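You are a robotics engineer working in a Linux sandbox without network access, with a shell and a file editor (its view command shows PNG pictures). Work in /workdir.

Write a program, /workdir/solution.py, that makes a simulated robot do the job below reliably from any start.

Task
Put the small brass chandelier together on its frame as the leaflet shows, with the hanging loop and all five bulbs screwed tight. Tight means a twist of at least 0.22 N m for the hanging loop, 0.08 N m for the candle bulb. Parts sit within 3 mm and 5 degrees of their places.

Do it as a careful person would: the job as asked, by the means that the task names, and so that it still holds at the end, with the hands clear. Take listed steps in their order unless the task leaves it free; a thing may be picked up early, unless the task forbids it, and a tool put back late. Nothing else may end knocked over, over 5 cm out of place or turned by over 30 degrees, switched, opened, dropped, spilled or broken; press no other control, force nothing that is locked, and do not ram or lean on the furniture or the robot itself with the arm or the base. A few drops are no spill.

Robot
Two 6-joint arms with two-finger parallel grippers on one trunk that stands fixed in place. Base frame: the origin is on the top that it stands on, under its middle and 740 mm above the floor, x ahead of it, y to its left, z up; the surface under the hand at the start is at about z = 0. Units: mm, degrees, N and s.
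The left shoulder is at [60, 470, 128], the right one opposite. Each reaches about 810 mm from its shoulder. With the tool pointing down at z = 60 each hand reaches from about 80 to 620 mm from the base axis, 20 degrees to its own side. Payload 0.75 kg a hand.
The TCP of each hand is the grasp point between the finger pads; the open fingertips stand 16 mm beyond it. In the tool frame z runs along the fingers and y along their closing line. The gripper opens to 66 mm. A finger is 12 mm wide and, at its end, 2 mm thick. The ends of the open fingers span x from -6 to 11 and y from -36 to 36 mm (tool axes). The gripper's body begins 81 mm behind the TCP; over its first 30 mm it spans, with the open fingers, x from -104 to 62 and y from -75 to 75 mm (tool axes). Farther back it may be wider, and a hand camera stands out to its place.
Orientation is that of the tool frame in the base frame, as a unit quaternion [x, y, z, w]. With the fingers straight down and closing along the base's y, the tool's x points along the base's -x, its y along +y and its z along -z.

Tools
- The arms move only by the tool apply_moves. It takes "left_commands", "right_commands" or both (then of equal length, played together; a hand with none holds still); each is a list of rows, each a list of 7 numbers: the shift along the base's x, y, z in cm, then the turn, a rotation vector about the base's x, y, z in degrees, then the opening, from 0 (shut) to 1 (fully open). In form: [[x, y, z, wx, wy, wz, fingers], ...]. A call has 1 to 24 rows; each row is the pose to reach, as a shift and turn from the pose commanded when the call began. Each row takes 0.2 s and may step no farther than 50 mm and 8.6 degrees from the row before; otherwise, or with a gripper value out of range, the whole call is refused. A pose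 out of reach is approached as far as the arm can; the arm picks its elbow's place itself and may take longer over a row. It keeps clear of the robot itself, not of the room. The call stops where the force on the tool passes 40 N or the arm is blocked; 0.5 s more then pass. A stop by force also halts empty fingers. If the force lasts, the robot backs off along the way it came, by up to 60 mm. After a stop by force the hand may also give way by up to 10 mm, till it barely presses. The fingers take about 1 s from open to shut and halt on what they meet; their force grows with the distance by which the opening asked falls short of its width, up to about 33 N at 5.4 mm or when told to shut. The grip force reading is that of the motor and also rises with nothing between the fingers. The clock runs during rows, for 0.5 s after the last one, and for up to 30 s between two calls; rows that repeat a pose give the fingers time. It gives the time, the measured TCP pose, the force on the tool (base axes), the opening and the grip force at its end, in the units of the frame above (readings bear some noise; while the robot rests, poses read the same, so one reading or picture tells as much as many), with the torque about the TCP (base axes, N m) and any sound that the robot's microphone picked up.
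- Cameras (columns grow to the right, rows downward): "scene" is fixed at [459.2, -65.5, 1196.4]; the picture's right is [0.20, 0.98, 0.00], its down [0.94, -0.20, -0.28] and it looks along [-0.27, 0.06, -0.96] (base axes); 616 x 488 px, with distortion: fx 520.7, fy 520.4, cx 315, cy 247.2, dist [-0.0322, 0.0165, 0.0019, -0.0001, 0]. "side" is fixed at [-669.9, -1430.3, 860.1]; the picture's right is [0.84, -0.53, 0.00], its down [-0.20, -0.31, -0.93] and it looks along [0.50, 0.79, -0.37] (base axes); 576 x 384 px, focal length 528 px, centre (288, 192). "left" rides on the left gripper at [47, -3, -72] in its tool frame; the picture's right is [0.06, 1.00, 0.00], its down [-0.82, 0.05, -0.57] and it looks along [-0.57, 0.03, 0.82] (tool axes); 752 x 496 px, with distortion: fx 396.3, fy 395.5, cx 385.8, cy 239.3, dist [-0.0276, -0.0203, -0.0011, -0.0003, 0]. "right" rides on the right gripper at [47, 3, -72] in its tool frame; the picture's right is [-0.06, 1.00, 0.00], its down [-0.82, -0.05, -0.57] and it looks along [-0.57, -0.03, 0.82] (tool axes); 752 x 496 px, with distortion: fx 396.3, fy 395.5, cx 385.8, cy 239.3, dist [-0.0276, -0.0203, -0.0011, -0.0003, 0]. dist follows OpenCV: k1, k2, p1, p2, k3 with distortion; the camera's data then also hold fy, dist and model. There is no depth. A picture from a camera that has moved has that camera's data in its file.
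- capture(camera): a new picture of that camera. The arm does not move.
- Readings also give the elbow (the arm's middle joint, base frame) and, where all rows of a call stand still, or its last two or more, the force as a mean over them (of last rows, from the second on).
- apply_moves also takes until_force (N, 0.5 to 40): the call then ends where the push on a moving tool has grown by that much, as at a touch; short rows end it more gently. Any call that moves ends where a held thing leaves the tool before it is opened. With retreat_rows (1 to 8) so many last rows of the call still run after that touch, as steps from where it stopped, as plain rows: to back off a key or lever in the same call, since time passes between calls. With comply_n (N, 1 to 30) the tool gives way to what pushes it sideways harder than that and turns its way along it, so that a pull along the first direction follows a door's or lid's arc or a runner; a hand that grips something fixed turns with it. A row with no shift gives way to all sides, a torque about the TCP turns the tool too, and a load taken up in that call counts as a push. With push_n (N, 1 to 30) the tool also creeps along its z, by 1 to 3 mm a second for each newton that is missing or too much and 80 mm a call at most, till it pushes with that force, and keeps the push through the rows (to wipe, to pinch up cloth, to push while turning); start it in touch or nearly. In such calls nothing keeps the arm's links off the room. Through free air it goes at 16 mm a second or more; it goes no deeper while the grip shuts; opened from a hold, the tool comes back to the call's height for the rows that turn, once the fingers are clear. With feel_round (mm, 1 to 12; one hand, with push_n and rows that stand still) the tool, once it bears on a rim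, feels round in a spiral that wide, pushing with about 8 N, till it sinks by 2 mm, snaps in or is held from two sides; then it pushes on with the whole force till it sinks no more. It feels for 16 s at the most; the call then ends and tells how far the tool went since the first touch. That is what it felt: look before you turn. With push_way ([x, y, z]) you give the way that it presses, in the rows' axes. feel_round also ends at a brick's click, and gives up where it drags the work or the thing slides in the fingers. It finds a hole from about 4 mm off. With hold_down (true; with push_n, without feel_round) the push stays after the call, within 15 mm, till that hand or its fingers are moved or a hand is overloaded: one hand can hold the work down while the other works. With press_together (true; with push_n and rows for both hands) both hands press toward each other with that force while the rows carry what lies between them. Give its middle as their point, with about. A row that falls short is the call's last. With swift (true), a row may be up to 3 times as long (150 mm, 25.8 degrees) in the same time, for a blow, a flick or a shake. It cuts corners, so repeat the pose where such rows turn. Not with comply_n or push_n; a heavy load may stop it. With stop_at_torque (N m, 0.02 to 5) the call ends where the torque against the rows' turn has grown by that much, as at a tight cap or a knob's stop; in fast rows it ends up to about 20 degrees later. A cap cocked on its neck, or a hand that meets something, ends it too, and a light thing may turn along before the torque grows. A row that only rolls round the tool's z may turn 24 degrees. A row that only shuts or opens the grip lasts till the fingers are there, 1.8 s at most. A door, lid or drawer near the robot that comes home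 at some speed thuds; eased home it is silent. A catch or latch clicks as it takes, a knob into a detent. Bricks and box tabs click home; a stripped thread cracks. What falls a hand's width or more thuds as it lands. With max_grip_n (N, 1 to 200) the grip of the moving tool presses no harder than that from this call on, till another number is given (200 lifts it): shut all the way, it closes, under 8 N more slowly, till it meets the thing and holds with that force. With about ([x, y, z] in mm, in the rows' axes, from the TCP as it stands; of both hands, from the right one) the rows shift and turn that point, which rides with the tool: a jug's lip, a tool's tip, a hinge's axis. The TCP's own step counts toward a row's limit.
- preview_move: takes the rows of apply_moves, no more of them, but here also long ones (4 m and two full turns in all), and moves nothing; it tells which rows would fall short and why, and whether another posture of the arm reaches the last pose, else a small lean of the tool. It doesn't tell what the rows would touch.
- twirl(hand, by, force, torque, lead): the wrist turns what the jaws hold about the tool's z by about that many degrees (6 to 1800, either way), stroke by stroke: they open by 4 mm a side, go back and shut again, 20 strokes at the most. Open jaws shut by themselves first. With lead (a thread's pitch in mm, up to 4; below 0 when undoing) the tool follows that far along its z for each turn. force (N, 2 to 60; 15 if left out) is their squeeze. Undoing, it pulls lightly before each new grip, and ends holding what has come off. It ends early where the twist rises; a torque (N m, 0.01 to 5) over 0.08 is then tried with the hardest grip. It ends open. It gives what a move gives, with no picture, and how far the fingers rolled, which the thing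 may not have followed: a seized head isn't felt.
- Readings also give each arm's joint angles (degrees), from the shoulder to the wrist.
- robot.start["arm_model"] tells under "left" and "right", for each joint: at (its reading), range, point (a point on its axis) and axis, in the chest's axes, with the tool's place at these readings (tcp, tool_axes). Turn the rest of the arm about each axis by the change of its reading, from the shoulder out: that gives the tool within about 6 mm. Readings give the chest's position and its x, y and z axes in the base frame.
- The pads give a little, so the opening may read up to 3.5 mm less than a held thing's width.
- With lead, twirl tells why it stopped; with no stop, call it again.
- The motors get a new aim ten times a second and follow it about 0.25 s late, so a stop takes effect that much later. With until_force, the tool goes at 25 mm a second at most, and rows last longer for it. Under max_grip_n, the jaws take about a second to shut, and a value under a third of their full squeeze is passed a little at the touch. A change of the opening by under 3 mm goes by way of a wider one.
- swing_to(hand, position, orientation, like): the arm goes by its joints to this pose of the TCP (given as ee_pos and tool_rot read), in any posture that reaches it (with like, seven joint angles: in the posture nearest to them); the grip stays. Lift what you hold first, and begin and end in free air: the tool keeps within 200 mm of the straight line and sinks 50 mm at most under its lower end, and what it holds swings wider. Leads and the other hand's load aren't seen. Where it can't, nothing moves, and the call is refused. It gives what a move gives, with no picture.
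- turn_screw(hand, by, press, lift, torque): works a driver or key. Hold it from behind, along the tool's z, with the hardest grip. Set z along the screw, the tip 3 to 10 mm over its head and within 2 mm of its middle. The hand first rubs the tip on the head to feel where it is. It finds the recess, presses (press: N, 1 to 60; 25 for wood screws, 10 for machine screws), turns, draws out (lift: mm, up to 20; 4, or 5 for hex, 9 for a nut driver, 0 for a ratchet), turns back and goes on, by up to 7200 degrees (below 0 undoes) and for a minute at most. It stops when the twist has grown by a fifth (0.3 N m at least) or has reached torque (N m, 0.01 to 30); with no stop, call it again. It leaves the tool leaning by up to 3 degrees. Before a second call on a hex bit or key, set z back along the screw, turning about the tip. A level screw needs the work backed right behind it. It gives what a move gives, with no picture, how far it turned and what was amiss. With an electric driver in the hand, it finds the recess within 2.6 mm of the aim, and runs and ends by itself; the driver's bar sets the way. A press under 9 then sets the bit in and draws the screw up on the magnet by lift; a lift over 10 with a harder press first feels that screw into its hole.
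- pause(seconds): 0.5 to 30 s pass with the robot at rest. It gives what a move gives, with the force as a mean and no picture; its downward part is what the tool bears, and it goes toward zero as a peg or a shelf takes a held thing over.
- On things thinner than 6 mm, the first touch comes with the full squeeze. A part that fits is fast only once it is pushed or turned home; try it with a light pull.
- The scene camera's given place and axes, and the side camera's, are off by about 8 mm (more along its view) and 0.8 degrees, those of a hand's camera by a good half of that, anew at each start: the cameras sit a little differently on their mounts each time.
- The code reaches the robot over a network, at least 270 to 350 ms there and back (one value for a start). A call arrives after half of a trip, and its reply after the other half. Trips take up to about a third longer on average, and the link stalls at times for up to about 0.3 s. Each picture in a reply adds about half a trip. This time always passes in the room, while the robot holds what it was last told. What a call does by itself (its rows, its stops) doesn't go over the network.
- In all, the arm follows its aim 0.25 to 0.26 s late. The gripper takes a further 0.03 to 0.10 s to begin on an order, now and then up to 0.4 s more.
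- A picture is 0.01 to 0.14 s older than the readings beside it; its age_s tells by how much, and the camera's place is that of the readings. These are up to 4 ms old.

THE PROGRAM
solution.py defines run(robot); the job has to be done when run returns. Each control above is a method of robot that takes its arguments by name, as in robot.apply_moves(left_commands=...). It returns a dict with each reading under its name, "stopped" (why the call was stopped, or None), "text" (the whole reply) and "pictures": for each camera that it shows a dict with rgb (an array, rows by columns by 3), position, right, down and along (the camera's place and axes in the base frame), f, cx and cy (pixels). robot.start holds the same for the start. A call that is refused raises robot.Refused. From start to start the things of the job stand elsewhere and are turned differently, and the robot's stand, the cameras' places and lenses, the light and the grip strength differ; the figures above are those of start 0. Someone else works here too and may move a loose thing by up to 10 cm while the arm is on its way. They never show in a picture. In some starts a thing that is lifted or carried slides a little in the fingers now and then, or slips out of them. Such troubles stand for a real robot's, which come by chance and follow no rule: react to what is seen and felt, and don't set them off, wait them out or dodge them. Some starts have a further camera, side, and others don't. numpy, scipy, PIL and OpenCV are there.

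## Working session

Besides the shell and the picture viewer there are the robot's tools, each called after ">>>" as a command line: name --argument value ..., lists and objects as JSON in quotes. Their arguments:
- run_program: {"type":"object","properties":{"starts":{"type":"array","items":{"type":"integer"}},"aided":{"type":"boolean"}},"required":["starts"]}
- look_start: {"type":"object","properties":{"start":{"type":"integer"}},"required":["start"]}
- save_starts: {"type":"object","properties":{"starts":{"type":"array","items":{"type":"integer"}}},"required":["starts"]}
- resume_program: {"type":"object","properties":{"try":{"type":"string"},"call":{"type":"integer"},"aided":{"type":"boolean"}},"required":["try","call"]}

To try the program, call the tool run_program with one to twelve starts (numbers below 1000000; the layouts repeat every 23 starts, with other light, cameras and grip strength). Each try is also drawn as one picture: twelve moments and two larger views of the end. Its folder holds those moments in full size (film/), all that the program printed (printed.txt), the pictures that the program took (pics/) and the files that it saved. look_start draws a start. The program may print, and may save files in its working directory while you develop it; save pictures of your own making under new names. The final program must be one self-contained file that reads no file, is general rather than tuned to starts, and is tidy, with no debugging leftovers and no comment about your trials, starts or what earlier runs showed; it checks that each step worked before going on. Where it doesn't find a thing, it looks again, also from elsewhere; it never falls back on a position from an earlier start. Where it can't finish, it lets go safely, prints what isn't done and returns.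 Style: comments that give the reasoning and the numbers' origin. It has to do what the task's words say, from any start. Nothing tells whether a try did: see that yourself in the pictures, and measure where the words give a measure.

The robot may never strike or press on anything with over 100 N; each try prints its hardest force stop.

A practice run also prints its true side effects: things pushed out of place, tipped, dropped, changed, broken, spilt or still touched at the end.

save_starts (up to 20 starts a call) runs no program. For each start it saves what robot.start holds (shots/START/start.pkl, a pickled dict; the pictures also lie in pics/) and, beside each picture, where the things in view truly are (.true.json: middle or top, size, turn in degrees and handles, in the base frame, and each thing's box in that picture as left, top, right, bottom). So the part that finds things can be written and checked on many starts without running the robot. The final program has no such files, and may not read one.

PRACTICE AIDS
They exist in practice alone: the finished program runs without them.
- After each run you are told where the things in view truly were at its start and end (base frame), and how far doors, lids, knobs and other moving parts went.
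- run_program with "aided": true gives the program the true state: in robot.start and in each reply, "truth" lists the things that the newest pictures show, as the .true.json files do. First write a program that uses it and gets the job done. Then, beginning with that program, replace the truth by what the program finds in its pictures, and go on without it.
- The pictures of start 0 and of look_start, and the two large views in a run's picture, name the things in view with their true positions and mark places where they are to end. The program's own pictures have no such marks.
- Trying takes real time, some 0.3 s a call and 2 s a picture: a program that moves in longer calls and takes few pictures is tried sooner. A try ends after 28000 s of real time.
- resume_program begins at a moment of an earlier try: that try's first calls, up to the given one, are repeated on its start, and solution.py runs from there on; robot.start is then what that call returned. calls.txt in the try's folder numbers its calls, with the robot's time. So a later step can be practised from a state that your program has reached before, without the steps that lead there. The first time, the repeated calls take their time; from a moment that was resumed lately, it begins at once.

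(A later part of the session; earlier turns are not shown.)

```bash
cd /workdir; cat src/90_job.py
```

```text
# ----------------------------------------------------------------- the job

class Job(Mover):
    def places(self):
        """The leaflet's steps in their order. Of like parts, the one for the farthest socket goes
        first, so that the hand need not reach over those that are in."""
        def on_stem(name, kind, seat, rest):
            return Place(name, kind, self.frame @ pose([0, 0, seat]), STEM_TOP, rest)

        crown = HUB_TOP + SHAPES["column"].skin[:, 2].max()
        loop = crown + SHAPES["crown"].skin[:, 2].max()
        # The loop's thread takes hold 1 mm down the stem. A bulb sinks 6 mm and is then turned 7.5 mm deeper.
        places = [on_stem("column", "column", HUB_TOP, HUB_TOP), on_stem("crown", "crown", crown, crown),
                  on_stem("hanging loop", "loop", loop, STEM_TOP - 1)]
        for kind, seat, rest in (("sleeve", CUP_TOP, CUP_TOP), ("bulb", SOCKET_TOP - 13.5, SOCKET_TOP - 6)):
            side = np.mean([thing.T[1, 3] for thing in self.things if thing.kind == kind])
            shoulder = SHOULDER["left" if side > 0 else "right"]
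            sockets = sorted(self.frame @ np.array(SOCKETS), key=lambda T: -np.linalg.norm(T[:3, 3] - shoulder))
            places += [Place(f"{kind} {k + 1}", kind, T @ pose([0, 0, seat]), SOCKET_TOP, rest) for k, T in enumerate(sockets)]
        return places

    def inspect(self, place, thing):
        """Looks at the place from several sides, and tells whether the part is on it, at whatever height."""
        self.park_both()
        points = put(place.seat, thing.shape.skin[::40])
        arm = min(self.arms, key=lambda arm: np.linalg.norm(SHOULDER[arm.hand] - points[0]))
        pictures, others = self.look_over(arm, points, 4), [(FRAME, self.frame), *self.blockers(thing)]
        fits = []
        for turn in spin(2, HALF_TURN if thing.kind == "loop" else [0]):
            tries = np.array([place.at(z) @ turn for z in np.arange(place.seat[2, 3], place.mouth + 1, 0.5)])
            score = sum(match(picture, thing.shape, tries[0], tries, 1.5, others)[0] for picture in pictures)
            T = tries[np.argmax(score)]
            fits.append(Fit(pictures, thing.shape, T, T, [1, 1, 2, 3, 3, 8], (5, 4, 3, 3), others))
        fit = max(fits, key=lambda fit: fit.share)
        note(" inspect", between(place.seat, fit.T), len(pictures), fit.seen, fit.share)  #DBG
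        if fit.share > 0.6:
            thing.T = fit.T
        return fit.share > 0.6

    def is_home(self, place, thing):
        """Within the task's 3 mm and 5 degrees, less what the measure may be off."""
        return abs(thing.T[2, 3] - place.seat[2, 3]) < 2 and angle_between(thing.T[:3, 2], UP) < 4

    def shift_part(self, place):
        """Sets a part that no hand can bring straight to its place down elsewhere, and looks where it has come to rest."""
        way, goal = self.choose_shift(place)
        arm, thing = way[:2]
        self.pick(place, *way)
        thing.spare_spot = goal
        self.set_down(arm)
        if 0.9 < goal[2, 2] < 0.99:
            thing.T = pose([*goal[:2, 3], 0]) @ spin(2, np.degrees(np.arctan2(goal[1, 0], goal[0, 0])))
        if not self.spot(arm, thing):
            raise Lost(thing)

    def try_step(self, place):
        arm = None
        if self.missing():
            self.survey()
        if place.thing is None:
            way = self.choose_grip(place)
            if way is None:
                self.shift_part(place)
                raise Trouble(f"the {place.kind} had to be set down elsewhere first")
            arm = way[0]
            self.pick(place, *way)
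            self.put_on(arm, place)
        thing, threaded = place.thing, place.kind in THREADS
        if threaded:
            arm = self.screw(place)
        if not (arm and self.spot(arm, thing) and self.is_home(place, thing)):
            if not self.inspect(place, thing):
                raise Lost(thing)
            if thing.T[2, 3] > place.rest + (-1.5 if threaded else 2):
                thing.place = place.thing = None  # to be taken off and put on anew
            if place.thing is None or not self.is_home(place, thing) or (threaded and not arm):
                raise Trouble(f"the {thing.kind} is not home, or not tight")
        note("DONE", place.name, between(place.seat, thing.T))  #DBG
        thing.T = place.seat @ spin(2, between(place.seat, thing.T)[5])
        place.done = True

    def find_again(self, place, thing):
        """A part that has left the fingers over the frame may have dropped onto its place."""
        thing.place = place.thing = None
        last = thing.T[:3, 3]
        thing.T = place.at(place.mouth)  # the hand keeps clear of it there
        if last[2] > CUP_TOP - 20 and self.inspect(place, thing):
            if thing.T[2, 3] < place.rest + 2 and angle_between(thing.T[:3, 2], UP) < 4:
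                thing.place, place.thing = place, thing
        else:
            self.things.remove(thing)
            self.survey(last)

    def free_hands(self):
        for arm in self.arms:
            if arm.held:
                self.set_down(arm)

    def do_step(self, place):
        lost = None
        for _ in range(10):
            try:
                self.free_hands()
                if lost:
                    thing, lost = lost, None
                    self.find_again(place, thing)
                return self.try_step(place)
            except Stuck:
                raise
            except Trouble as trouble:
                print(f"{place.name}: {trouble}")
                lost = trouble.thing if isinstance(trouble, Lost) else lost
        raise Trouble(f"the {place.name} could not be fitted")


def run(robot):
    job, places = Job(robot), []
    try:
        job.begin()
        places = job.places()
        job.make_room()
        for place in places:
            job.do_step(place)
        print("The chandelier is put together.")
    except Trouble as trouble:
        print(f"Stopped: {trouble}. Not done:", ", ".join(place.name for place in places if not place.done) or "all")
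    try:
        job.free_hands()
        job.park_both()
    except Trouble as trouble:
        print(f"The hands could not be taken away: {trouble}")
```

```bash
cd /workdir; cat src/50_arm.py src/60_plan.py
```

```text
# -------------------------------------------------------------------- arms

# Friction lets each joint trail its aim by about this much (degrees). The aim is set that far ahead.
PLAY = np.array([0.11, 0.55, 0.42, 0.11, 0.16, 0.12])
FULL_WIDTH = 66.0
# How far each error of an arm may be from zero: foot shift and lean, joint zeros, camera shift and turn.
ERROR_SPREAD = np.array([5, 5, 5, 0.4, 0.4, 0.7, 0.7, 0.7, 2, 2, 3, 4.5, 4.5, 4.5, 0.45, 0.45, 0.45])


def hold_up(q):
    """The aim at which the soft joints rest at q under the arm's weight (fitted to aims and readings)."""
    upper, fore, roll, bend = np.radians([q[..., 1] + 11, q[..., 1] + q[..., 2], q[..., 3], q[..., 4]])
    sin, cos, none = np.sin, np.cos, 0 * upper
    return q - np.stack([none, 0.75 * sin(upper) + 0.5 * sin(fore), 0.5 * sin(fore), -0.55 * sin(fore) * sin(roll) * sin(bend),
                         0.3 * (sin(fore) * cos(roll) * cos(bend) + cos(fore) * sin(bend)), none], -1)


class Arm:
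    """One arm. Its readings are off by up to a centimetre and some degrees, but in a fixed way;
    error holds what is known of that, and all poses here are the true ones."""

    def __init__(self, robot, hand):
        self.robot, self.hand = robot, hand
        self.error = NO_ERROR
        self.opening = 1.0
        self.held = None
        self.wary = False  # it has met something unknown on its last way
        self.take(robot.start)
        self.aim = hold_up(self.q)
        self.mount = inv(self.reading) @ camera_pose(robot.start["pictures"][hand])
        self.view = self.develop(robot.start["pictures"][hand])  # tells what the open fingers leave free

    def take(self, reply):
        self.reply = reply
        self.reading = read_pose(self.hand, reply)
        # The pose is read more finely than the joints, but tells them only away from a straight elbow or wrist.
        coarse, fine = read_joints(self.hand, reply), inverse(self.hand, self.reading)
        self.q = fine if abs(fine - coarse).max() < 0.5 else coarse
        self.width = reply[self.hand + "_grip_width"]
        self.force = np.array(reply.get(self.hand + "_mean force", reply[self.hand + "_wrist_force"]))
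        self.moment = np.array(reply[self.hand + "_moment"])

    def true(self, q, error):
        """Turns a pose as read at the joint angles q into the true one."""
        return forward(self.hand, q, error) @ inv(forward(self.hand, q))

    @property
    def tool(self):
        return self.true(self.q, self.error) @ self.reading

    def lens(self, error):
        """The camera's true pose in the tool frame."""
        return moved(self.mount, error[11:])

    def joints_for(self, T):
        return inverse(self.hand, T, self.error)

    def send(self, aims, **options):
        """Takes the joints' aim through these values, one a row. Returns why it stopped, or None."""
        for first in range(0, len(aims), 24):
            before, self.aim = self.aim, aims[first:first + 24][-1]
            start, *targets = forward(self.hand, np.array([before, *aims[first:first + 24]]))
            steps = [between(start, T) for T in targets]
            rows = [[*map(float, step[:3] / 10), *map(float, step[3:]), float(self.opening)] for step in steps]
            try:
                self.take(self.robot.apply_moves(**{self.hand + "_commands": rows}, **options))
            except self.robot.Refused as refusal:
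                self.aim = before
                raise Trouble(f"a move of the {self.hand} arm was refused: {refusal}")
            stopped = self.reply["stopped"] or ("out of reach" if "out of reach" in self.reply["text"] else None)
            if stopped:
                self.aim = hold_up(self.q)
                self.wait(1)  # fingers that have lost their part need that long to show it
            if self.held:
                self.held.T = self.tool @ self.held.in_hand
                if self.width < 1:
                    thing, self.held = self.held, None
                    raise Lost(thing)
            if stopped:
                return stopped

    def wait(self, seconds):
        self.take(self.robot.pause(seconds=seconds))

    def glide(self, aims, speed=40, **options):
        """Takes the aim along a chain of values, at most speed mm and 8 degrees a row."""
        chain = [self.aim]
        for aim in aims:
            chain += list(np.linspace(chain[-1], aim, int(abs(aim - chain[-1]).max() / 0.1) + 2)[1:])
        T = forward(self.hand, np.array(chain))
        cost = np.maximum(np.linalg.norm(np.diff(T[:, :3, 3], axis=0), axis=1) / speed,
                          np.linalg.norm(np.diff(T[:, :3, :3], axis=0), axis=(1, 2)) / (2 ** 0.5 * np.radians(8)))
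        cost = np.r_[0, np.cumsum(cost)]
        rows = np.searchsorted(cost, np.linspace(0, cost[-1], int(cost[-1]) + 2)[1:-1])
        return self.send([chain[k] for k in rows] + [chain[-1]] * 2, **options)

    def follow(self, path, speed=40, touching=False, **options):
        """Goes along a path of joint angles, which ends in free air unless touching is set."""
        lead, aims = np.clip(self.aim - hold_up(self.q), -PLAY, PLAY), []
        for a, b in zip([self.q, *path], path):
            lead = lead + (PLAY * np.sign(b - a) - lead) * np.clip(abs(b - a) / 0.2 - 0.3, 0, 1)
            aims.append(hold_up(b) + lead)
        stopped = self.glide(aims, speed, **options)
        if not touching:
            # A free joint rests within its play of the aim; any more is an error of the reckoned aim.
            self.aim = hold_up(self.q) + np.clip(self.aim - hold_up(self.q), -PLAY, PLAY)
        return stopped

    def straight(self, goal, start=None):
        """Joint path on which the tool goes straight to the pose goal."""
        start = self.tool if start is None else start
        step = between(start, goal)
        count = int(max(np.linalg.norm(step[:3]) / 10, np.linalg.norm(step[3:]) / 3)) + 1
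        return self.joints_for(np.array([moved(start, step * k / count) for k in range(1, count + 1)]))

    def settle(self, goal, within=0.7, point=np.zeros(3), tries=5):
        """Corrects in free air till a point that rides with the tool is that near its goal."""
        for _ in range(tries):
            off = np.linalg.norm(put(goal, point[None]) - put(self.tool, point[None]))
            near = off < within and np.linalg.norm(between(self.tool, goal)[3:]) < max(0.8, within)
            if near or self.follow([self.joints_for(goal)]):
                return

    def grip(self, width, force=200):
        """Sets the fingers to a width; 0 shuts them, with at most the given force."""
        self.opening = min(1.0, width / FULL_WIDTH)
        self.send([self.aim], max_grip_n=force)

    def shut(self, force):
        self.grip(0, force)
        self.wait(0.5)

    def relax(self):
        """Takes the aim back to where the hand is, so that it presses on nothing."""
        self.glide([hold_up(self.q)], speed=15)

    def feel_round(self):
        """Presses down, and spirals outward if the held part bears on a rim."""
        self.send([self.aim] * 2, push_n=6, feel_round=4, push_way=[0, 0, -1])
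        self.aim = hold_up(self.q)

    def picture(self):
        shot = self.robot.capture(camera=self.hand)["pictures"][self.hand]
        return self.develop(shot)

    def develop(self, shot):
        """A picture of the hand's camera, with its true pose and without the fingers."""
        picture = Picture(shot)
        picture.arm, picture.q, picture.reading = self, self.q, picture.given @ inv(self.mount)
        picture.T = self.camera(picture, self.error)
        for side in (-1, 1):
            corners = (FINGER + [0, self.width / 2, 0]) * [1, side, 1]
            picture.blank(put(picture.T @ inv(self.lens(self.error)), corners), 4)
        return picture

    def camera(self, picture, error):
        return self.true(picture.q, error) @ picture.reading @ self.lens(error)


# ---------------------------------------------------------------- planning
# The arm is a set of balls (x, y, z, radius), the room a cloud of points on all surfaces.

def row(start, end, count, radius):
    return np.c_[np.linspace(start, end, count), np.full(count, radius)]


# One finger (y outward from its pad) tapers from 10 x 2 mm at its end to 60 x 22 mm at its root.
FINGER_BALLS = np.vstack([row([x0, y, z], [x1, y, z], n, r) for z, x0, x1, y, n, r in (
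    (14, -1, 6, 1.5, 3, 2), (8, -3, 7, 2.5, 3, 3), (0, -5, 7, 4, 3, 4), (-10, -9, 9, 6, 3, 5.5),
    (-22, -13, 10, 9, 3, 7.5), (-36, -17, 13, 12, 3, 10), (-52, -22, 17, 15, 3, 12), (-68, -14, 10, 15, 2, 13))])
BODY_BALLS = np.vstack([
    row([-18, -62, -94], [-18, 62, -94], 6, 21), row([14, -62, -94], [14, 62, -94], 6, 21),  # the fingers' rail
    row([-90, -15, -116], [-90, 15, -116], 2, 27), row([-62, -15, -122], [-62, 15, -122], 2, 27),  # bracket
    row([-5, 0, -125], [0, 0, -200], 4, 38), [[50, 0, -80, 15], [36, 0, -95, 15]]])  # motors, camera
FOREARM_BALLS = row([0, 0, -300], [0, 0, -35], 8, 38)
UPPER_ARM_BALLS = row([-60, 0, -230], [-45, 0, 0], 7, 38)
# The robot's own fixed parts: the foot of an arm, and the mast, which leans away from the work.
ARM_FOOT = Lathe([(0, 0), (105, 0), (105, 8), (70, 10), (70, 80), (55, 85), (55, 165), (0, 165)])
MAST = Lathe([(0, 0), (54, 0), (54, 50), (42, 55), (35, 120), (10, 200), (10, 600), (0, 600)])
ROBOT_FIXED = np.vstack([MAST.skin[::3], *[ARM_FOOT.skin[::4] + SHOULDER[hand] * [1, 1, 0] for hand in HANDS]])
# The robot refuses to take a hand nearer to an arm's foot than about this (mapped with preview_move).
FOOT_GUARD = Lathe([(0, 0), (117, 0), (117, 85), (66, 87), (66, 200), (0, 200)])
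GUARDS = np.vstack([FOOT_GUARD.skin[::3] + SHOULDER[hand] * [1, 1, 0] for hand in HANDS])
# The arms stay near the table: there is a wall behind it and other work to its left.
FAR_BOUND, LEFT_BOUND, RIGHT_BOUND = 680.0, 700.0, -850.0


def reachable(q):
    return ((q > JOINT_LOW) & (q < JOINT_HIGH)).all(-1)


def arm_balls(arm, q, width):
    """Middles and radii of the balls of hand, forearm and upper arm, at joint angles q (n, 6)."""
    T = links(arm.hand, q, arm.error)
    finger = FINGER_BALLS + [0, width / 2, 0, 0]
    hand = np.vstack([finger, finger * [1, -1, 1, 1], BODY_BALLS])
    return [(put(U, balls[:, :3]), balls[:, 3]) for U, balls in ((T[5], hand), (T[2], FOREARM_BALLS),
                                                                 (T[1], UPPER_ARM_BALLS))]


class Room:
    """What an arm has to keep clear of. floor: the height below which anything may be."""

    def __init__(self, arm, other_balls, clouds, floor):
        self.arm, self.floor = arm, floor
        shell = unit(grid(*[(-1, 0, 1)] * 3))
        for middles, radii in other_balls:
            clouds = [*clouds, (middles[0, :, None] + (radii[:, None, None] + 15) * shell).reshape(-1, 3)]
        self.tree = cKDTree(np.vstack([*clouds, ROBOT_FIXED, GUARDS]), compact_nodes=False)

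    def gap(self, middles, radii, limit):
        """Least gap between the room and each set of balls, up to limit."""
        x, y, z = np.moveaxis(middles, -1, 0)
        gaps = np.minimum(np.min([FAR_BOUND - x, LEFT_BOUND - y, y - RIGHT_BOUND, z - self.floor], 0) - radii, limit).min(1)
        for k in (radii < 14, radii >= 14):
            if k.any():
                far = self.tree.query(middles[:, k], distance_upper_bound=limit + radii[k].max())[0]
                gaps = np.minimum(gaps, (far - radii[k]).min(1))
        return gaps

    def clearance(self, q, width, load=None, limit=25):
        """Least gap at each of the joint angles q (n, 6), -99 out of reach. load: points that ride with the tool."""
        gaps = np.full(len(q), -99.0)
        ok = reachable(q)
        if ok.any():
            hand, forearm, upper = arm_balls(self.arm, q[ok], width)
            found = [self.gap(*hand, limit), self.gap(*forearm, limit)]
            # The hand against its own upper arm, and its bracket against its own forearm. The arm
            # knows itself well, so a fifth of the usual gap will do.
            for some, other, spare in ((slice(0, None, 3), upper, 0), (slice(-10, -6), forearm, 22)):
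                apart = np.linalg.norm(hand[0][:, some, None] - other[0][:, None], axis=-1)
                found.append(5 * ((apart - hand[1][some, None] - other[1]).min((1, 2)) + spare))
            if load is not None:
                points = put(forward(self.arm.hand, q[ok], self.arm.error), load)
                found.append(self.gap(points, np.full(len(load), 2.0), limit))
            gaps[ok] = np.min(found, 0)
        return gaps

    def route(self, goal, width, load, rng, margin=20):
        """A joint path from where the arm is to the joint angles goal, by the shortest free chain of
        waypoints that are strewn above both ends and toward the shoulder."""
        arm = self.arm
        ends = np.array([np.clip(arm.q, JOINT_LOW + 0.1, JOINT_HIGH - 0.1), goal])
        end_gaps = self.clearance(ends, width, load, margin + 2)
        end_places = forward(arm.hand, ends, arm.error)

        def free(a, b, margin):
            q = np.linspace(a, b, int(abs(b - a).max() / 1.5) + 2)
            places = forward(arm.hand, q, arm.error)[:, None, :3, 3]
            # Near its ends the path may be as tight as the ends are.
            need = (end_gaps - 2 + 0.2 * np.linalg.norm(places - end_places[:, :3, 3], axis=2)).min(1)
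            return (self.clearance(q, width, load, margin) >= np.minimum(need, margin)).all()

        if free(*ends, margin):
            return [goal]
        for count, wide, margin in ((60, 1, margin), (150, 2, margin), (250, 2, margin / 2)):
            T = end_places[rng.integers(2, size=count)]
            steps = rng.normal(size=(count, 6)) * rng.random((count, 1)) * [60, 60, 0, 4, 4, 30] * wide
            steps[:, :2] += (SHOULDER[arm.hand] - T[:, :3, 3])[:, :2] * 0.6 * rng.random((count, 1)) ** 2
            steps[:, 2] = rng.uniform(0, 260, count)
            q = arm.joints_for(np.array([moved(U, step) for U, step in zip(T, steps)]))
            q = np.clip(q, JOINT_LOW + 1, JOINT_HIGH - 1)
            nodes = np.vstack([ends, q[self.clearance(q, width, load, margin) >= min(margin, end_gaps.min())]])
            cost = np.linalg.norm((nodes[:, None] - nodes) * [2, 2, 2, 1, 1, 0.5], axis=2) + 10
            tried = set()
            for _ in range(4 * count):
                before = dijkstra(cost, indices=1, return_predecessors=True)[1]
                if before[0] < 0:
                    break
                chain = [0]
                while chain[-1] != 1:
                    chain.append(before[chain[-1]])
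                for i, j in zip(chain, chain[1:]):
                    if (i, j) not in tried and not free(nodes[i], nodes[j], margin):
                        cost[i, j] = cost[j, i] = 0
                        break
                    tried.add((i, j))
                else:
                    return list(nodes[chain[1:]])
        raise Trouble(f"the {arm.hand} arm finds no free way")


def hand_pose(yaw, pitch):
    """The tool pointing down, then tipped forward by pitch toward the compass direction yaw.
    Its camera is then behind and under it."""
    return spin(2, yaw) @ spin(1, 180 - np.asarray(pitch))
```

```bash
cd /workdir; cat src/70_site.py src/75_search.py src/85_leaflet.py
```

```text
# ------------------------------------------------------------ the workplace

class Thing:
    def __init__(self, kind, T):
        self.kind, self.shape, self.T = kind, SHAPES[kind], T
        self.place = None  # the place on the frame that it is on
        self.how = self.grip = self.in_hand = self.spare_spot = None  # set while it is held


class Site:
    """What is known of the workplace, and the ways of looking at it and moving about in it."""

    def __init__(self, robot):
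        self.robot = robot
        self.rng = np.random.default_rng(0)
        self.left, self.right = self.arms = [Arm(robot, hand) for hand in HANDS]
        self.frame = self.first_frame = None
        self.frame_fixed = False
        self.sightings = []
        self.things = []
        self.floor = 0.0

    # -- moving

    def other(self, arm):
        return self.right if arm is self.left else self.left

    def parked(self, arm):
        """Joint angles that take the arm up and aside, out of the way of the other one."""
        side = np.sign(SHOULDER[arm.hand][1])
        return inverse(arm.hand, pose([230, 400 * side, 340]) @ hand_pose(-20 * side, 25))

    def room(self, arm, without=None, other_q=None):
        """The arm's surroundings but for one thing, with the other arm parked or at other_q."""
        clouds = [put(thing.T, thing.shape.skin) for thing in self.things if thing not in (arm.held, without)]
        if self.frame is not None:
            clouds.append(put(self.frame, FRAME.skin))
        other = self.other(arm)
        other_q = self.parked(other) if other_q is None else other_q
        return Room(arm, arm_balls(other, other_q[None], other.width), clouds, self.floor)

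    def load(self, arm):
        return None if arm.held is None else put(arm.held.in_hand, arm.held.shape.skin[::12])

    def margin(self, arm):
        """The gap kept in free moves; wide while the arm's errors are little known."""
        return 20 if sum(picture.arm is arm for picture, _, _ in self.sightings) > 2 else 35

    def travel(self, arm, q):
        """Takes the arm through free air to the joint angles q."""
        for _ in range(3):
            room = self.room(arm, other_q=self.other(arm).q)
            way = room.route(q, arm.width, self.load(arm), self.rng, self.margin(arm))
            stopped = arm.follow(way, speed=10 if arm.wary else 40)
            arm.wary = np.linalg.norm(arm.tool[:3, 3] - forward(arm.hand, q, arm.error)[:3, 3]) > 12
            if not arm.wary:
                return
            if stopped and stopped != "out of reach":
                raise Trouble(f"the {arm.hand} arm was stopped: {stopped}")
        raise Trouble(f"the {arm.hand} arm does not get where it should")

    def park(self, arm):
        if abs(arm.q - self.parked(arm)).max() > 5:
            self.travel(arm, self.parked(arm))
        if arm.opening < 1 and not arm.held:
            arm.grip(FULL_WIDTH)

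    def park_both(self):
        for arm in sorted(self.arms, key=lambda arm: -abs(arm.tool[1, 3])):
            self.park(arm)

    # -- finding the frame, and the arms' errors by it

    def overviews(self):
        """Pictures of the table's middle, as many as are asked for: by the fixed cameras, then by each hand."""
        self.park_both()
        for camera in [name for name in ("scene", "side") if name in self.robot.start["pictures"]]:
            picture = Picture(self.robot.capture(camera=camera)["pictures"][camera])
            picture.robot = self.body()
            yield picture
        for arm, side in zip(self.arms, (1, -1)):
            self.travel(arm, arm.joints_for(pose([190, 150 * side, 360]) @ hand_pose(-50 * side, -5)))
            picture = arm.picture()
            picture.robot = self.body(arm)
            self.park(arm)
            yield picture

    def find_frame(self):
        """Tries the frame at every place within the arms' reach; it looks the same every 72 degrees.
        Returns the picture that shows it."""
        tile = poses(grid(span(48, 4), span(48, 4), [0], [0], [0], [0]))
        for picture in self.overviews():
            # A hand's camera is nearer and may be turned by some degrees, which shows as a lean of the frame.
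            blur, lean, reaches = (1.2, 0.1, (4, 3, 3, 2)) if picture.arm is None else (2.5, 4, range(12, 1, -1))
            found = []
            for x, y, yaw in grid([200, 300, 400, 500], span(100, 100), span(32, 8)):
                T = pose([x, y, 0], [0, 0, yaw])
                score = match(picture, FRAME, T, tile @ T, blur)[0]
                found.append((score.max(), tile[score.argmax()] @ T))
            T = max(found, key=lambda pair: pair[0])[1]
            fit = Fit([picture], FRAME, T, T, [10, 10, 4 * lean, lean, lean, 5], reaches)
            note("overview", fit.T[:3, 3], between(np.eye(4), fit.T)[3:], fit.seen, fit.share)  #DBG
            if fit.share > 0.55 and fit.hits > 80:
                self.frame = self.first_frame = pose([*fit.T[:2, 3], 0], [0, 0, between(np.eye(4), fit.T)[5]])
                return picture
        raise Trouble("the frame is not found")

    def blockers(self, but=None):
        return [(thing.shape, thing.T) for thing in self.things if thing is not but]

    def sight_frame(self, picture):
        """Measures the frame in a hand's picture and learns the arm's errors from that."""
        arm, T = picture.arm, self.frame
        known = sum(other.arm is arm for other, _, _ in self.sightings)
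        others = self.blockers()
        if known < 5:
            # The camera may still be turned by some degrees from where it is thought to be.
            doubt = 7 if known == 0 else 4
            steps = grid([0], [0], span(12, 12), span(doubt, 0.6), span(doubt, 0.6), span(doubt, 2.3))
            tries = picture.T @ poses(steps) @ inv(picture.T) @ T
            T = tries[match(picture, FRAME, T, tries, 2.5, others)[0].argmax()]
        reaches = (10, 8, 6, 5, 4, 3, 3) if known < 5 else (6, 4, 3, 3)
        fit = Fit([picture], FRAME, T, picture.T, [15, 15, 15, 5, 5, 5], reaches, others, guess=self.frame)
        if fit.hits < 120 or fit.share < 0.6:
            return False
        self.sightings.append((picture.bare(), inv(picture.T) @ fit.T, np.linalg.cholesky(fit.sureness).T))
        self.calibrate(arm)
        picture.T = arm.camera(picture, arm.error)
        return True

    def calibrate(self, arm):
        """The errors of the arm, and at first the frame's place, that best explain all sightings of the frame."""
        arms = [arm] if self.frame_fixed else self.arms

        def frame(x):
            return self.frame if self.frame_fixed else moved(self.first_frame, np.r_[x[-3:-1], 0, 0, 0, x[-1]])

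        def misfit(x):
            errors = dict(zip(arms, x[:-3].reshape(-1, len(NO_ERROR))))
            out = [x / np.r_[np.tile(ERROR_SPREAD, len(arms)), 15, 15, 2]]
            for picture, seen, weight in self.sightings:
                if picture.arm in errors:
                    off = weight @ between(np.eye(4), inv(picture.arm.camera(picture, errors[picture.arm])) @ frame(x) @ inv(seen))
                    out.append(off / (1 + off @ off / 25) ** 0.25)  # a wrong sighting must not spoil the rest
            return np.concatenate(out)

        x = np.r_[np.concatenate([one.error for one in arms]), between(self.first_frame, self.frame)[[0, 1, 5]]]
        x = least_squares(misfit, x, method="lm", max_nfev=8 * len(x)).x
        self.frame = frame(x)
        for one, error in zip(arms, x[:-3].reshape(-1, len(NO_ERROR))):
            one.error = error

    # -- looking

    def body(self, but=None):
        """The robot as sets of balls, but for the hand of one arm."""
        return [(ROBOT_FIXED, 10.0)] + [(middles[0], radii) for arm in self.arms
                                        for middles, radii in arm_balls(arm, arm.q[None], arm.width)[arm is but:]]

    def look(self, arm, picture=None):
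        picture = picture or arm.picture()
        picture.robot = self.body(arm)
        picture.sighted = self.sight_frame(picture)
        return picture

    def outlooks(self, arm, points, count=1500):
        """Free poses of the arm: their joint angles, the camera's place, and which points it sees from there."""
        rng = self.rng
        T = hand_pose(rng.uniform(-180, 180, count), rng.uniform(-35, 35, count)) @ spin(0, rng.uniform(-20, 20, count))
        lens = arm.lens(arm.error)
        aim = points[rng.integers(len(points), size=count)] + rng.normal(size=(count, 3)) * [40, 40, 0]
        T[:, :3, 3] = aim - (T @ lens)[:, :3, 2] * rng.uniform(170, 450, (count, 1)) - (T @ lens)[:, :3, 3]
        q = arm.joints_for(T)
        keep = (self.room(arm).clearance(q, arm.width, self.load(arm), 45) > self.margin(arm)) & (abs(T[:, 0, 3] - 330) < 230)
        cameras = T[keep] @ lens
        view = arm.view
        return q[keep], cameras[:, :3, 3], view.shows(put(view.T @ inv(cameras), points))

    def learn_arm(self, arm, count=5):
        """Looks at the frame from postures that differ as much as they can."""
        points = put(self.frame, FRAME.skin[::200])
        q, _, seen = self.outlooks(arm, points, 4000)
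        q = q[seen.mean(1) > min(0.7, np.quantile(seen.mean(1), 0.8))]
        used, pictures = [arm.q], []
        for _ in range(2 * count):
            apart = np.linalg.norm((q[:, None] - used) * [1.5, 1.5, 1.5, 1, 1, 0.5], axis=2)
            used.append(q[(apart.min(1) - 0.4 * apart[:, -1]).argmax()])
            self.travel(arm, used[-1])
            pictures.append(self.look(arm))
            if sum(picture.sighted for picture in pictures) == count:
                return pictures
        raise Trouble(f"the {arm.hand} camera does not see the frame")



# -------------------------------------------------------- finding the parts

STOCK = {"bulb": 5, "column": 1, "crown": 1, "loop": 1, "sleeve": 5}
TALLEST = SHAPES["leaflet"].skin[:, 2].max()  # of all on the table
# Points over the part of the table that a hand can reach.
TABLE = grid(np.arange(0, 560, 50.0), span(500, 50), [25.0])
TABLE = TABLE[cKDTree(ROBOT_FIXED[:, :2]).query(TABLE[:, :2])[0] > 10]


def tipped(kind, tilts, yaws):
    """Poses in which the part rests on the table, tipped by these angles and with its middle over the origin."""
    shape, out = SHAPES[kind], []
    for T in spin(0, np.array(tilts, float)):
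        x, y, _ = put(T, shape.middle[None])[0]
        out.extend(spin(2, yaws) @ pose([-x, -y, -put(T, shape.skin)[:, 2].min()]) @ T)
    return np.array(out)


HALF_TURN, FULL_TURN = np.arange(0, 180, 15.0), np.arange(0, 360, 15.0)
STANDING = {"bulb": pose([0, 0, 8])[None], "column": pose()[None], "crown": pose()[None],
            "loop": spin(2, HALF_TURN), "sleeve": pose()[None]}
# The tilts are those of the long sides of each part's convex outline.
LYING = {"bulb": tipped("bulb", [80], FULL_TURN), "column": tipped("column", [85, 101], FULL_TURN),
         "crown": np.r_[tipped("crown", [55], FULL_TURN), tipped("crown", [180], [0])],
         "loop": tipped("loop", [101], FULL_TURN), "sleeve": tipped("sleeve", [90], HALF_TURN)}


def likely(pictures, shape, rests, points, step, count):
    """The poses near the points at which the edges in the pictures best follow the shape's outline,
    with their scores, best first. rests: the ways it may stand or lie; step: the search grid's."""
    shifts = grid(span(12 * step, step), span(12 * step, step), [0], [0], [0], [0])
    tile, found = poses(shifts), []
    for x, y in points[0, :2] + np.unique(np.round((points - points[0])[:, :2] / (25 * step)), axis=0) * 25 * step:
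        near = [picture for picture in pictures if picture.shows(shifts[::4, :3] + [x, y, shape.middle[2]]).any()]
        for T in pose([x, y, 0]) @ rests if near else ():
            tries = tile @ T
            score, seen = np.sum([match(picture, shape, T, tries, 1 + step / 3) for picture in near], 0)
            score = score / (seen + 1)  # what few pictures show counts less
            for _ in range(3):
                k = score.argmax()
                found.append((score[k], tries[k]))
                score[np.linalg.norm(shifts - shifts[k], axis=1) < 8 * step] = 0
    best = []
    for score, T in sorted(found, key=lambda pair: -pair[0]):
        if len(best) < count and all(np.linalg.norm((T - U)[:2, 3]) > 8 * step for _, U in best):
            best.append((score, T))
    return best


class Search(Site):
    def uncluttered(self, picture):
        """The picture without the robot, the frame and what is on it, and the leaflet."""
        out = picture.twin()
        out.blank_balls(put(self.frame, FRAME.skin[::3]), 4.0)
        for middles, radii in picture.robot:
            out.blank_balls(middles, radii)
        for thing in self.things:
            if thing.place or thing.kind == "leaflet":
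                out.blank(put(thing.T, thing.shape.skin[::5]), 2)
        return out

    def look_over(self, arm, points, most):
        """Takes pictures till each of the points has been seen from three sides."""
        q, eyes, seen = self.outlooks(arm, points)
        sight = eyes[:, None] - points
        worth = seen * np.clip(1.6 - np.linalg.norm(sight, axis=2) / 450, 0, 1)
        need, pictures = np.full(len(points), 2.2), []
        while len(q) and len(pictures) < most and (need > 0).mean() > 0.1:
            gain = worth @ need.clip(0) ** 2
            k = (gain / (1 + np.linalg.norm(q - arm.q, axis=1) / 600)).argmax()
            self.travel(arm, q[k])
            pictures.append(self.look(arm))
            shown = self.uncluttered(pictures[-1]).shows(points)
            need -= worth[k] * np.where(shown, 1, 0.3)
            # Looking again along nearly the same line tells little more.
            worth = worth * np.where(seen[k] & ((unit(sight) * unit(sight[k])).sum(2) > np.cos(np.radians(18))), 0.2, 1)
        return pictures

    def look_round(self, points, most):
        """Each hand looks over those of the points that lie on its side."""
        pictures = []
        self.park_both()
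        for arm in self.arms:
            own = points[points[:, 1] * SHOULDER[arm.hand][1] >= 0]
            if len(own) > len(points) / 5:
                pictures += self.look_over(arm, own, most)
                self.park(arm)
        return pictures

    def find_leaflet(self, pictures=()):
        """It stands beyond the frame's middle, turned more or less to the robot."""
        shape, points = SHAPES["leaflet"], TABLE[(TABLE[:, 0] > 400) & (abs(TABLE[:, 1]) < 400)]
        for _ in range(3):
            if pictures:
                views = [self.uncluttered(picture) for picture in pictures]
                score, T = likely(views, shape, spin(2, span(48, 4) - 90), points + [50, 0, 0], 8, 1)[0]
                fit = Fit(pictures, shape, T, T, [20, 20, 0.1, 0.1, 0.1, 4], (8, 6, 4), [(FRAME, self.frame)])
                note("leaflet", score, fit.T[:2, 3], np.degrees(np.arctan2(fit.T[1, 0], fit.T[0, 0])), fit.seen, fit.share)  #DBG
                if fit.share > 0.65 and fit.hits > 150:
                    self.things.append(Thing("leaflet", fit.T))
                    return self.things[-1]
            self.floor = TALLEST
            pictures = [*pictures, *self.look_round(points + [0, 0, 100], 3)]
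            self.floor = 0.0
        raise Trouble("the leaflet is not found")

    def middle(self, thing):
        return put(thing.T, thing.shape.middle[None])[0]

    def missing(self):
        counts = {kind: count - sum(thing.kind == kind for thing in self.things) for kind, count in STOCK.items()}
        return {kind: count for kind, count in counts.items() if count > 0}

    def refit(self, pictures, thing):
        """Fits a thing that rests on the table; only one that lies may be tilted otherwise than thought."""
        tilt = 0.3 if thing.T[2, 2] > 0.9 else 5
        return Fit(pictures, thing.shape, thing.T, pose(self.middle(thing)), [4, 4, 0.2 + tilt / 3, tilt, tilt, 15],
                   (5, 4, 3, 3, 3), [(FRAME, self.frame), *self.blockers(thing)])

    def seek(self, pictures, views, rests, points):
        """Adds those of the missing parts that rest near the points in one of these ways."""
        fits = []
        for kind in self.missing():
            shape = SHAPES[kind]
            for score, T in likely(views, shape, rests[kind], points, 3, STOCK[kind] + 3):
                if score > 0.15:
                    for score, T in likely(views, shape, rests[kind], put(T, shape.middle[None]), 1, 1):
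                        fits.append((self.refit(pictures, Thing(kind, T)), kind, score))
        for fit, kind, score in sorted(fits, key=lambda found: -found[0].share):
            thing = Thing(kind, fit.T)
            apart = all(np.linalg.norm(self.middle(thing) - self.middle(other)) > 22 for other in self.things
                        if other.kind in STOCK)
            # Of a true part's outline over four fifths lie on edges, of a chance likeness under two thirds.
            if fit.share > 0.66 and fit.hits > 35 and score > 0.22 and apart and kind in self.missing():
                note("found", kind, self.middle(thing), "up", thing.T[2, 2], "score", score, fit.seen, fit.share)  #DBG
                self.add(thing, views)
            elif apart and fit.share > 0.45:  #DBG
                note("  not", kind, self.middle(thing), "up", thing.T[2, 2], "score", score, fit.seen, fit.share)  #DBG

    def add(self, thing, views):
        self.things.append(thing)
        for view in views:
            view.blank(put(thing.T, thing.shape.skin[::5]), 0)

    def identify(self, pictures, points):
        """Forgets the loose things that the pictures no longer show, and seeks those that are missing."""
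        views = [self.uncluttered(picture) for picture in pictures]
        for thing in [thing for thing in self.things if not thing.place and thing.kind != "leaflet"]:
            fit = self.refit(pictures, thing)
            if fit.seen > 60 and fit.share < 0.45:
                note("gone", thing.kind, thing.T[:3, 3], fit.seen, fit.share)  #DBG
                self.things.remove(thing)
        self.seek(pictures, views, STANDING, points)
        bulbs = [thing.T[:3, 3] for thing in self.things if thing.kind == "bulb" and not thing.place and thing.T[2, 2] > 0.9]
        if bulbs and not any(thing.kind == "holder" for thing in self.things):
            for _, T in likely(views, SHAPES["holder"], spin(2, span(90, 3)), np.mean(bulbs, 0)[None], 3, 1):
                fit = self.refit(pictures, Thing("holder", T))
                note("holder", fit.T[:3, 3], fit.seen, fit.share)  #DBG
                if fit.share > 0.5:
                    self.add(Thing("holder", fit.T), views)
        self.seek(pictures, views, LYING, points)

    def survey(self, near=None):
        """Looks for all missing parts, first near a point if one is given, then everywhere and from new sides."""
        pictures = []
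        for reach in (150, 300, np.inf, np.inf) if near is not None else (np.inf,) * 3:
            points = TABLE if near is None else TABLE[np.linalg.norm((TABLE - near)[:, :2], axis=1) < reach]
            self.park_both()
            self.floor = SHAPES["bulb"].skin[:, 2].max() + 10  # the tallest loose part, in its holder
            pictures = pictures[-14:] + self.look_round(points, 7)
            self.floor = 0.0
            for picture in pictures:
                picture.T = picture.arm.camera(picture, picture.arm.error)
            self.frame_fixed = True
            self.identify(pictures, points)
            if not self.missing():
                return
        raise Stuck("not found: " + ", ".join(self.missing()))

    def begin(self):
        """Finds the frame, learns the arms' errors and finds all else on the table."""
        self.floor = TALLEST
        overview, pictures = self.find_frame(), []
        for arm in self.arms:
            pictures += self.learn_arm(arm)
            self.park(arm)
        for picture in pictures:
            picture.T = picture.arm.camera(picture, picture.arm.error)
        overview.T = self.frame @ inv(self.first_frame) @ overview.T
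        note("frame", self.frame[:3, 3], [int(picture.sighted) for picture in pictures])  #DBG
        self.find_leaflet([overview, *pictures])
        self.survey()


# ------------------------------------------------- a leaflet that is in the way

BOARD = pose([0, -96, 2]) @ spin(0, -30)  # x along the leaflet's board, z up its slope
# Of the 5 cm and 30 degrees that the leaflet may end out of place, some is kept for it to slip in the fingers.
MOST_SHIFT, MOST_TURN = 36, 25


def leaflet_gap(T, points):
    """How far the points stay outside the leaflet at the pose(s) T, at the least."""
    planes = SHAPES["leaflet"].pieces[0].planes
    return (put(inv(T), points) @ planes[:, :3].T + planes[:, 3]).max(-1).min(-1)


class Mover(Hands):
    def way_out(self, leaflet, home, work):
        """Poses that draw the leaflet out from under the frame along its length, turn it, and
        bring it back near home where it leaves most room for the work. Also the end that leads."""
        others = np.vstack([put(self.frame, FRAME.skin[::10])] + [put(T, shape.skin[::20]) for shape, T in self.blockers(leaflet)])
        steps = grid(span(MOST_SHIFT, 4), span(MOST_SHIFT, 4), [0], [0], [0], span(MOST_TURN, 2.5))
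        goals = home @ poses(steps[np.linalg.norm(steps[:, :2], axis=1) <= MOST_SHIFT])
        goal = max(goals, key=lambda T: min(leaflet_gap(T, work) - 30, leaflet_gap(T, others), 10)
                   - 0.05 * np.linalg.norm(between(home, T)))
        end = -np.sign(put(inv(leaflet.T), self.frame[None, :3, 3])[0, 0])
        for out in range(0, 130, 10):
            first = leaflet.T @ pose([end * out, 0, 0])
            second = goal @ pose([end * max(0, end * (inv(goal) @ first)[0, 3]), 0, 0])
            way = np.array([moved(A, between(A, B) * k) for A, B in ((leaflet.T, first), (first, second), (second, goal))
                            for k in np.linspace(0, 1, 9)[1:]])
            if leaflet_gap(way[7:], others).min() > min(12, leaflet_gap(goal, others) - 1):
                note("leaflet way", out, between(home, goal), leaflet_gap(goal, work), leaflet_gap(goal, others))  #DBG
                return way, end
        raise Trouble("the leaflet is in the way and can't be moved")

    def drag(self, leaflet, way, end):
        """Pinches the leaflet's board deeply at one end and slides it along the way."""
        grips = np.array([BOARD @ pose([end * 185, 0, height]) @ spin(1, -end * (90 + tilt)) @ spin(2, roll)
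                          for height, tilt, roll in grid(np.arange(90, 280, 20), np.arange(0, 70, 10), [0, 180])])
        grips = grips[leaflet_gap(np.eye(4), put(grips, BODY_BALLS[:, :3])) > 32]
        chain = [leaflet.T @ grips @ pose([0, 0, -65]), *(np.array([leaflet.T, *way[3::4]])[:, None] @ grips),
                 way[-1] @ grips @ pose([0, 0, -65])]
        # The lower the grip, the less the leaflet tips.
        scores = np.array([rate(self.room(arm, leaflet), chain, FULL_WIDTH) - grips[:, 2, 3] / 30 for arm in self.arms])
        if scores.max() < -50:
            raise Trouble("neither hand finds a grip on the leaflet")
        arm, grip = self.arms[scores.max(1).argmax()], grips[scores.max(0).argmax()]
        note("leaflet grip", arm.hand, grip[:3, 3], grip[:3, 2], grip[:3, 0], scores.max())  #DBG
        self.travel(arm, arm.joints_for(leaflet.T @ grip @ pose([0, 0, -65])))
        arm.follow(arm.straight(leaflet.T @ grip), speed=15)
        arm.settle(leaflet.T @ grip, 2)
        arm.shut(200)
        note(" shut", arm.width, between(leaflet.T @ grip, arm.tool))  #DBG
        if 0.5 < arm.width < 8:
            arm.follow(arm.joints_for(way @ grip), speed=10, touching=True, until_force=15)
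            note(" dragged", arm.width, between(way[-1] @ grip, arm.tool), arm.force, arm.moment * 100)  #DBG
            arm.relax()
            leaflet.T = arm.tool @ inv(grip)
        arm.grip(FULL_WIDTH)
        arm.follow(arm.straight(arm.tool @ pose([0, 0, -65])), speed=15)
        self.park(arm)

    def make_room(self):
        """Moves the leaflet a little if it stands over a socket or too near one for the fingers."""
        leaflet = next(thing for thing in self.things if thing.kind == "leaflet")
        work = put(self.frame @ np.array(SOCKETS), grid([0], [0], np.arange(CUP_TOP, 260, 20))).reshape(-1, 3)
        home = leaflet.T
        for _ in range(4):
            off = between(home, leaflet.T)
            note("leaflet off", off, leaflet_gap(leaflet.T, work))  #DBG
            if leaflet_gap(leaflet.T, work) > 22 and np.linalg.norm(off[:2]) < 44 and abs(off[5]) < 28:
                return
            self.drag(leaflet, *self.way_out(leaflet, home, work))
            self.things.remove(leaflet)
            leaflet = self.find_leaflet()
        raise Trouble("the leaflet stays in the way")
```

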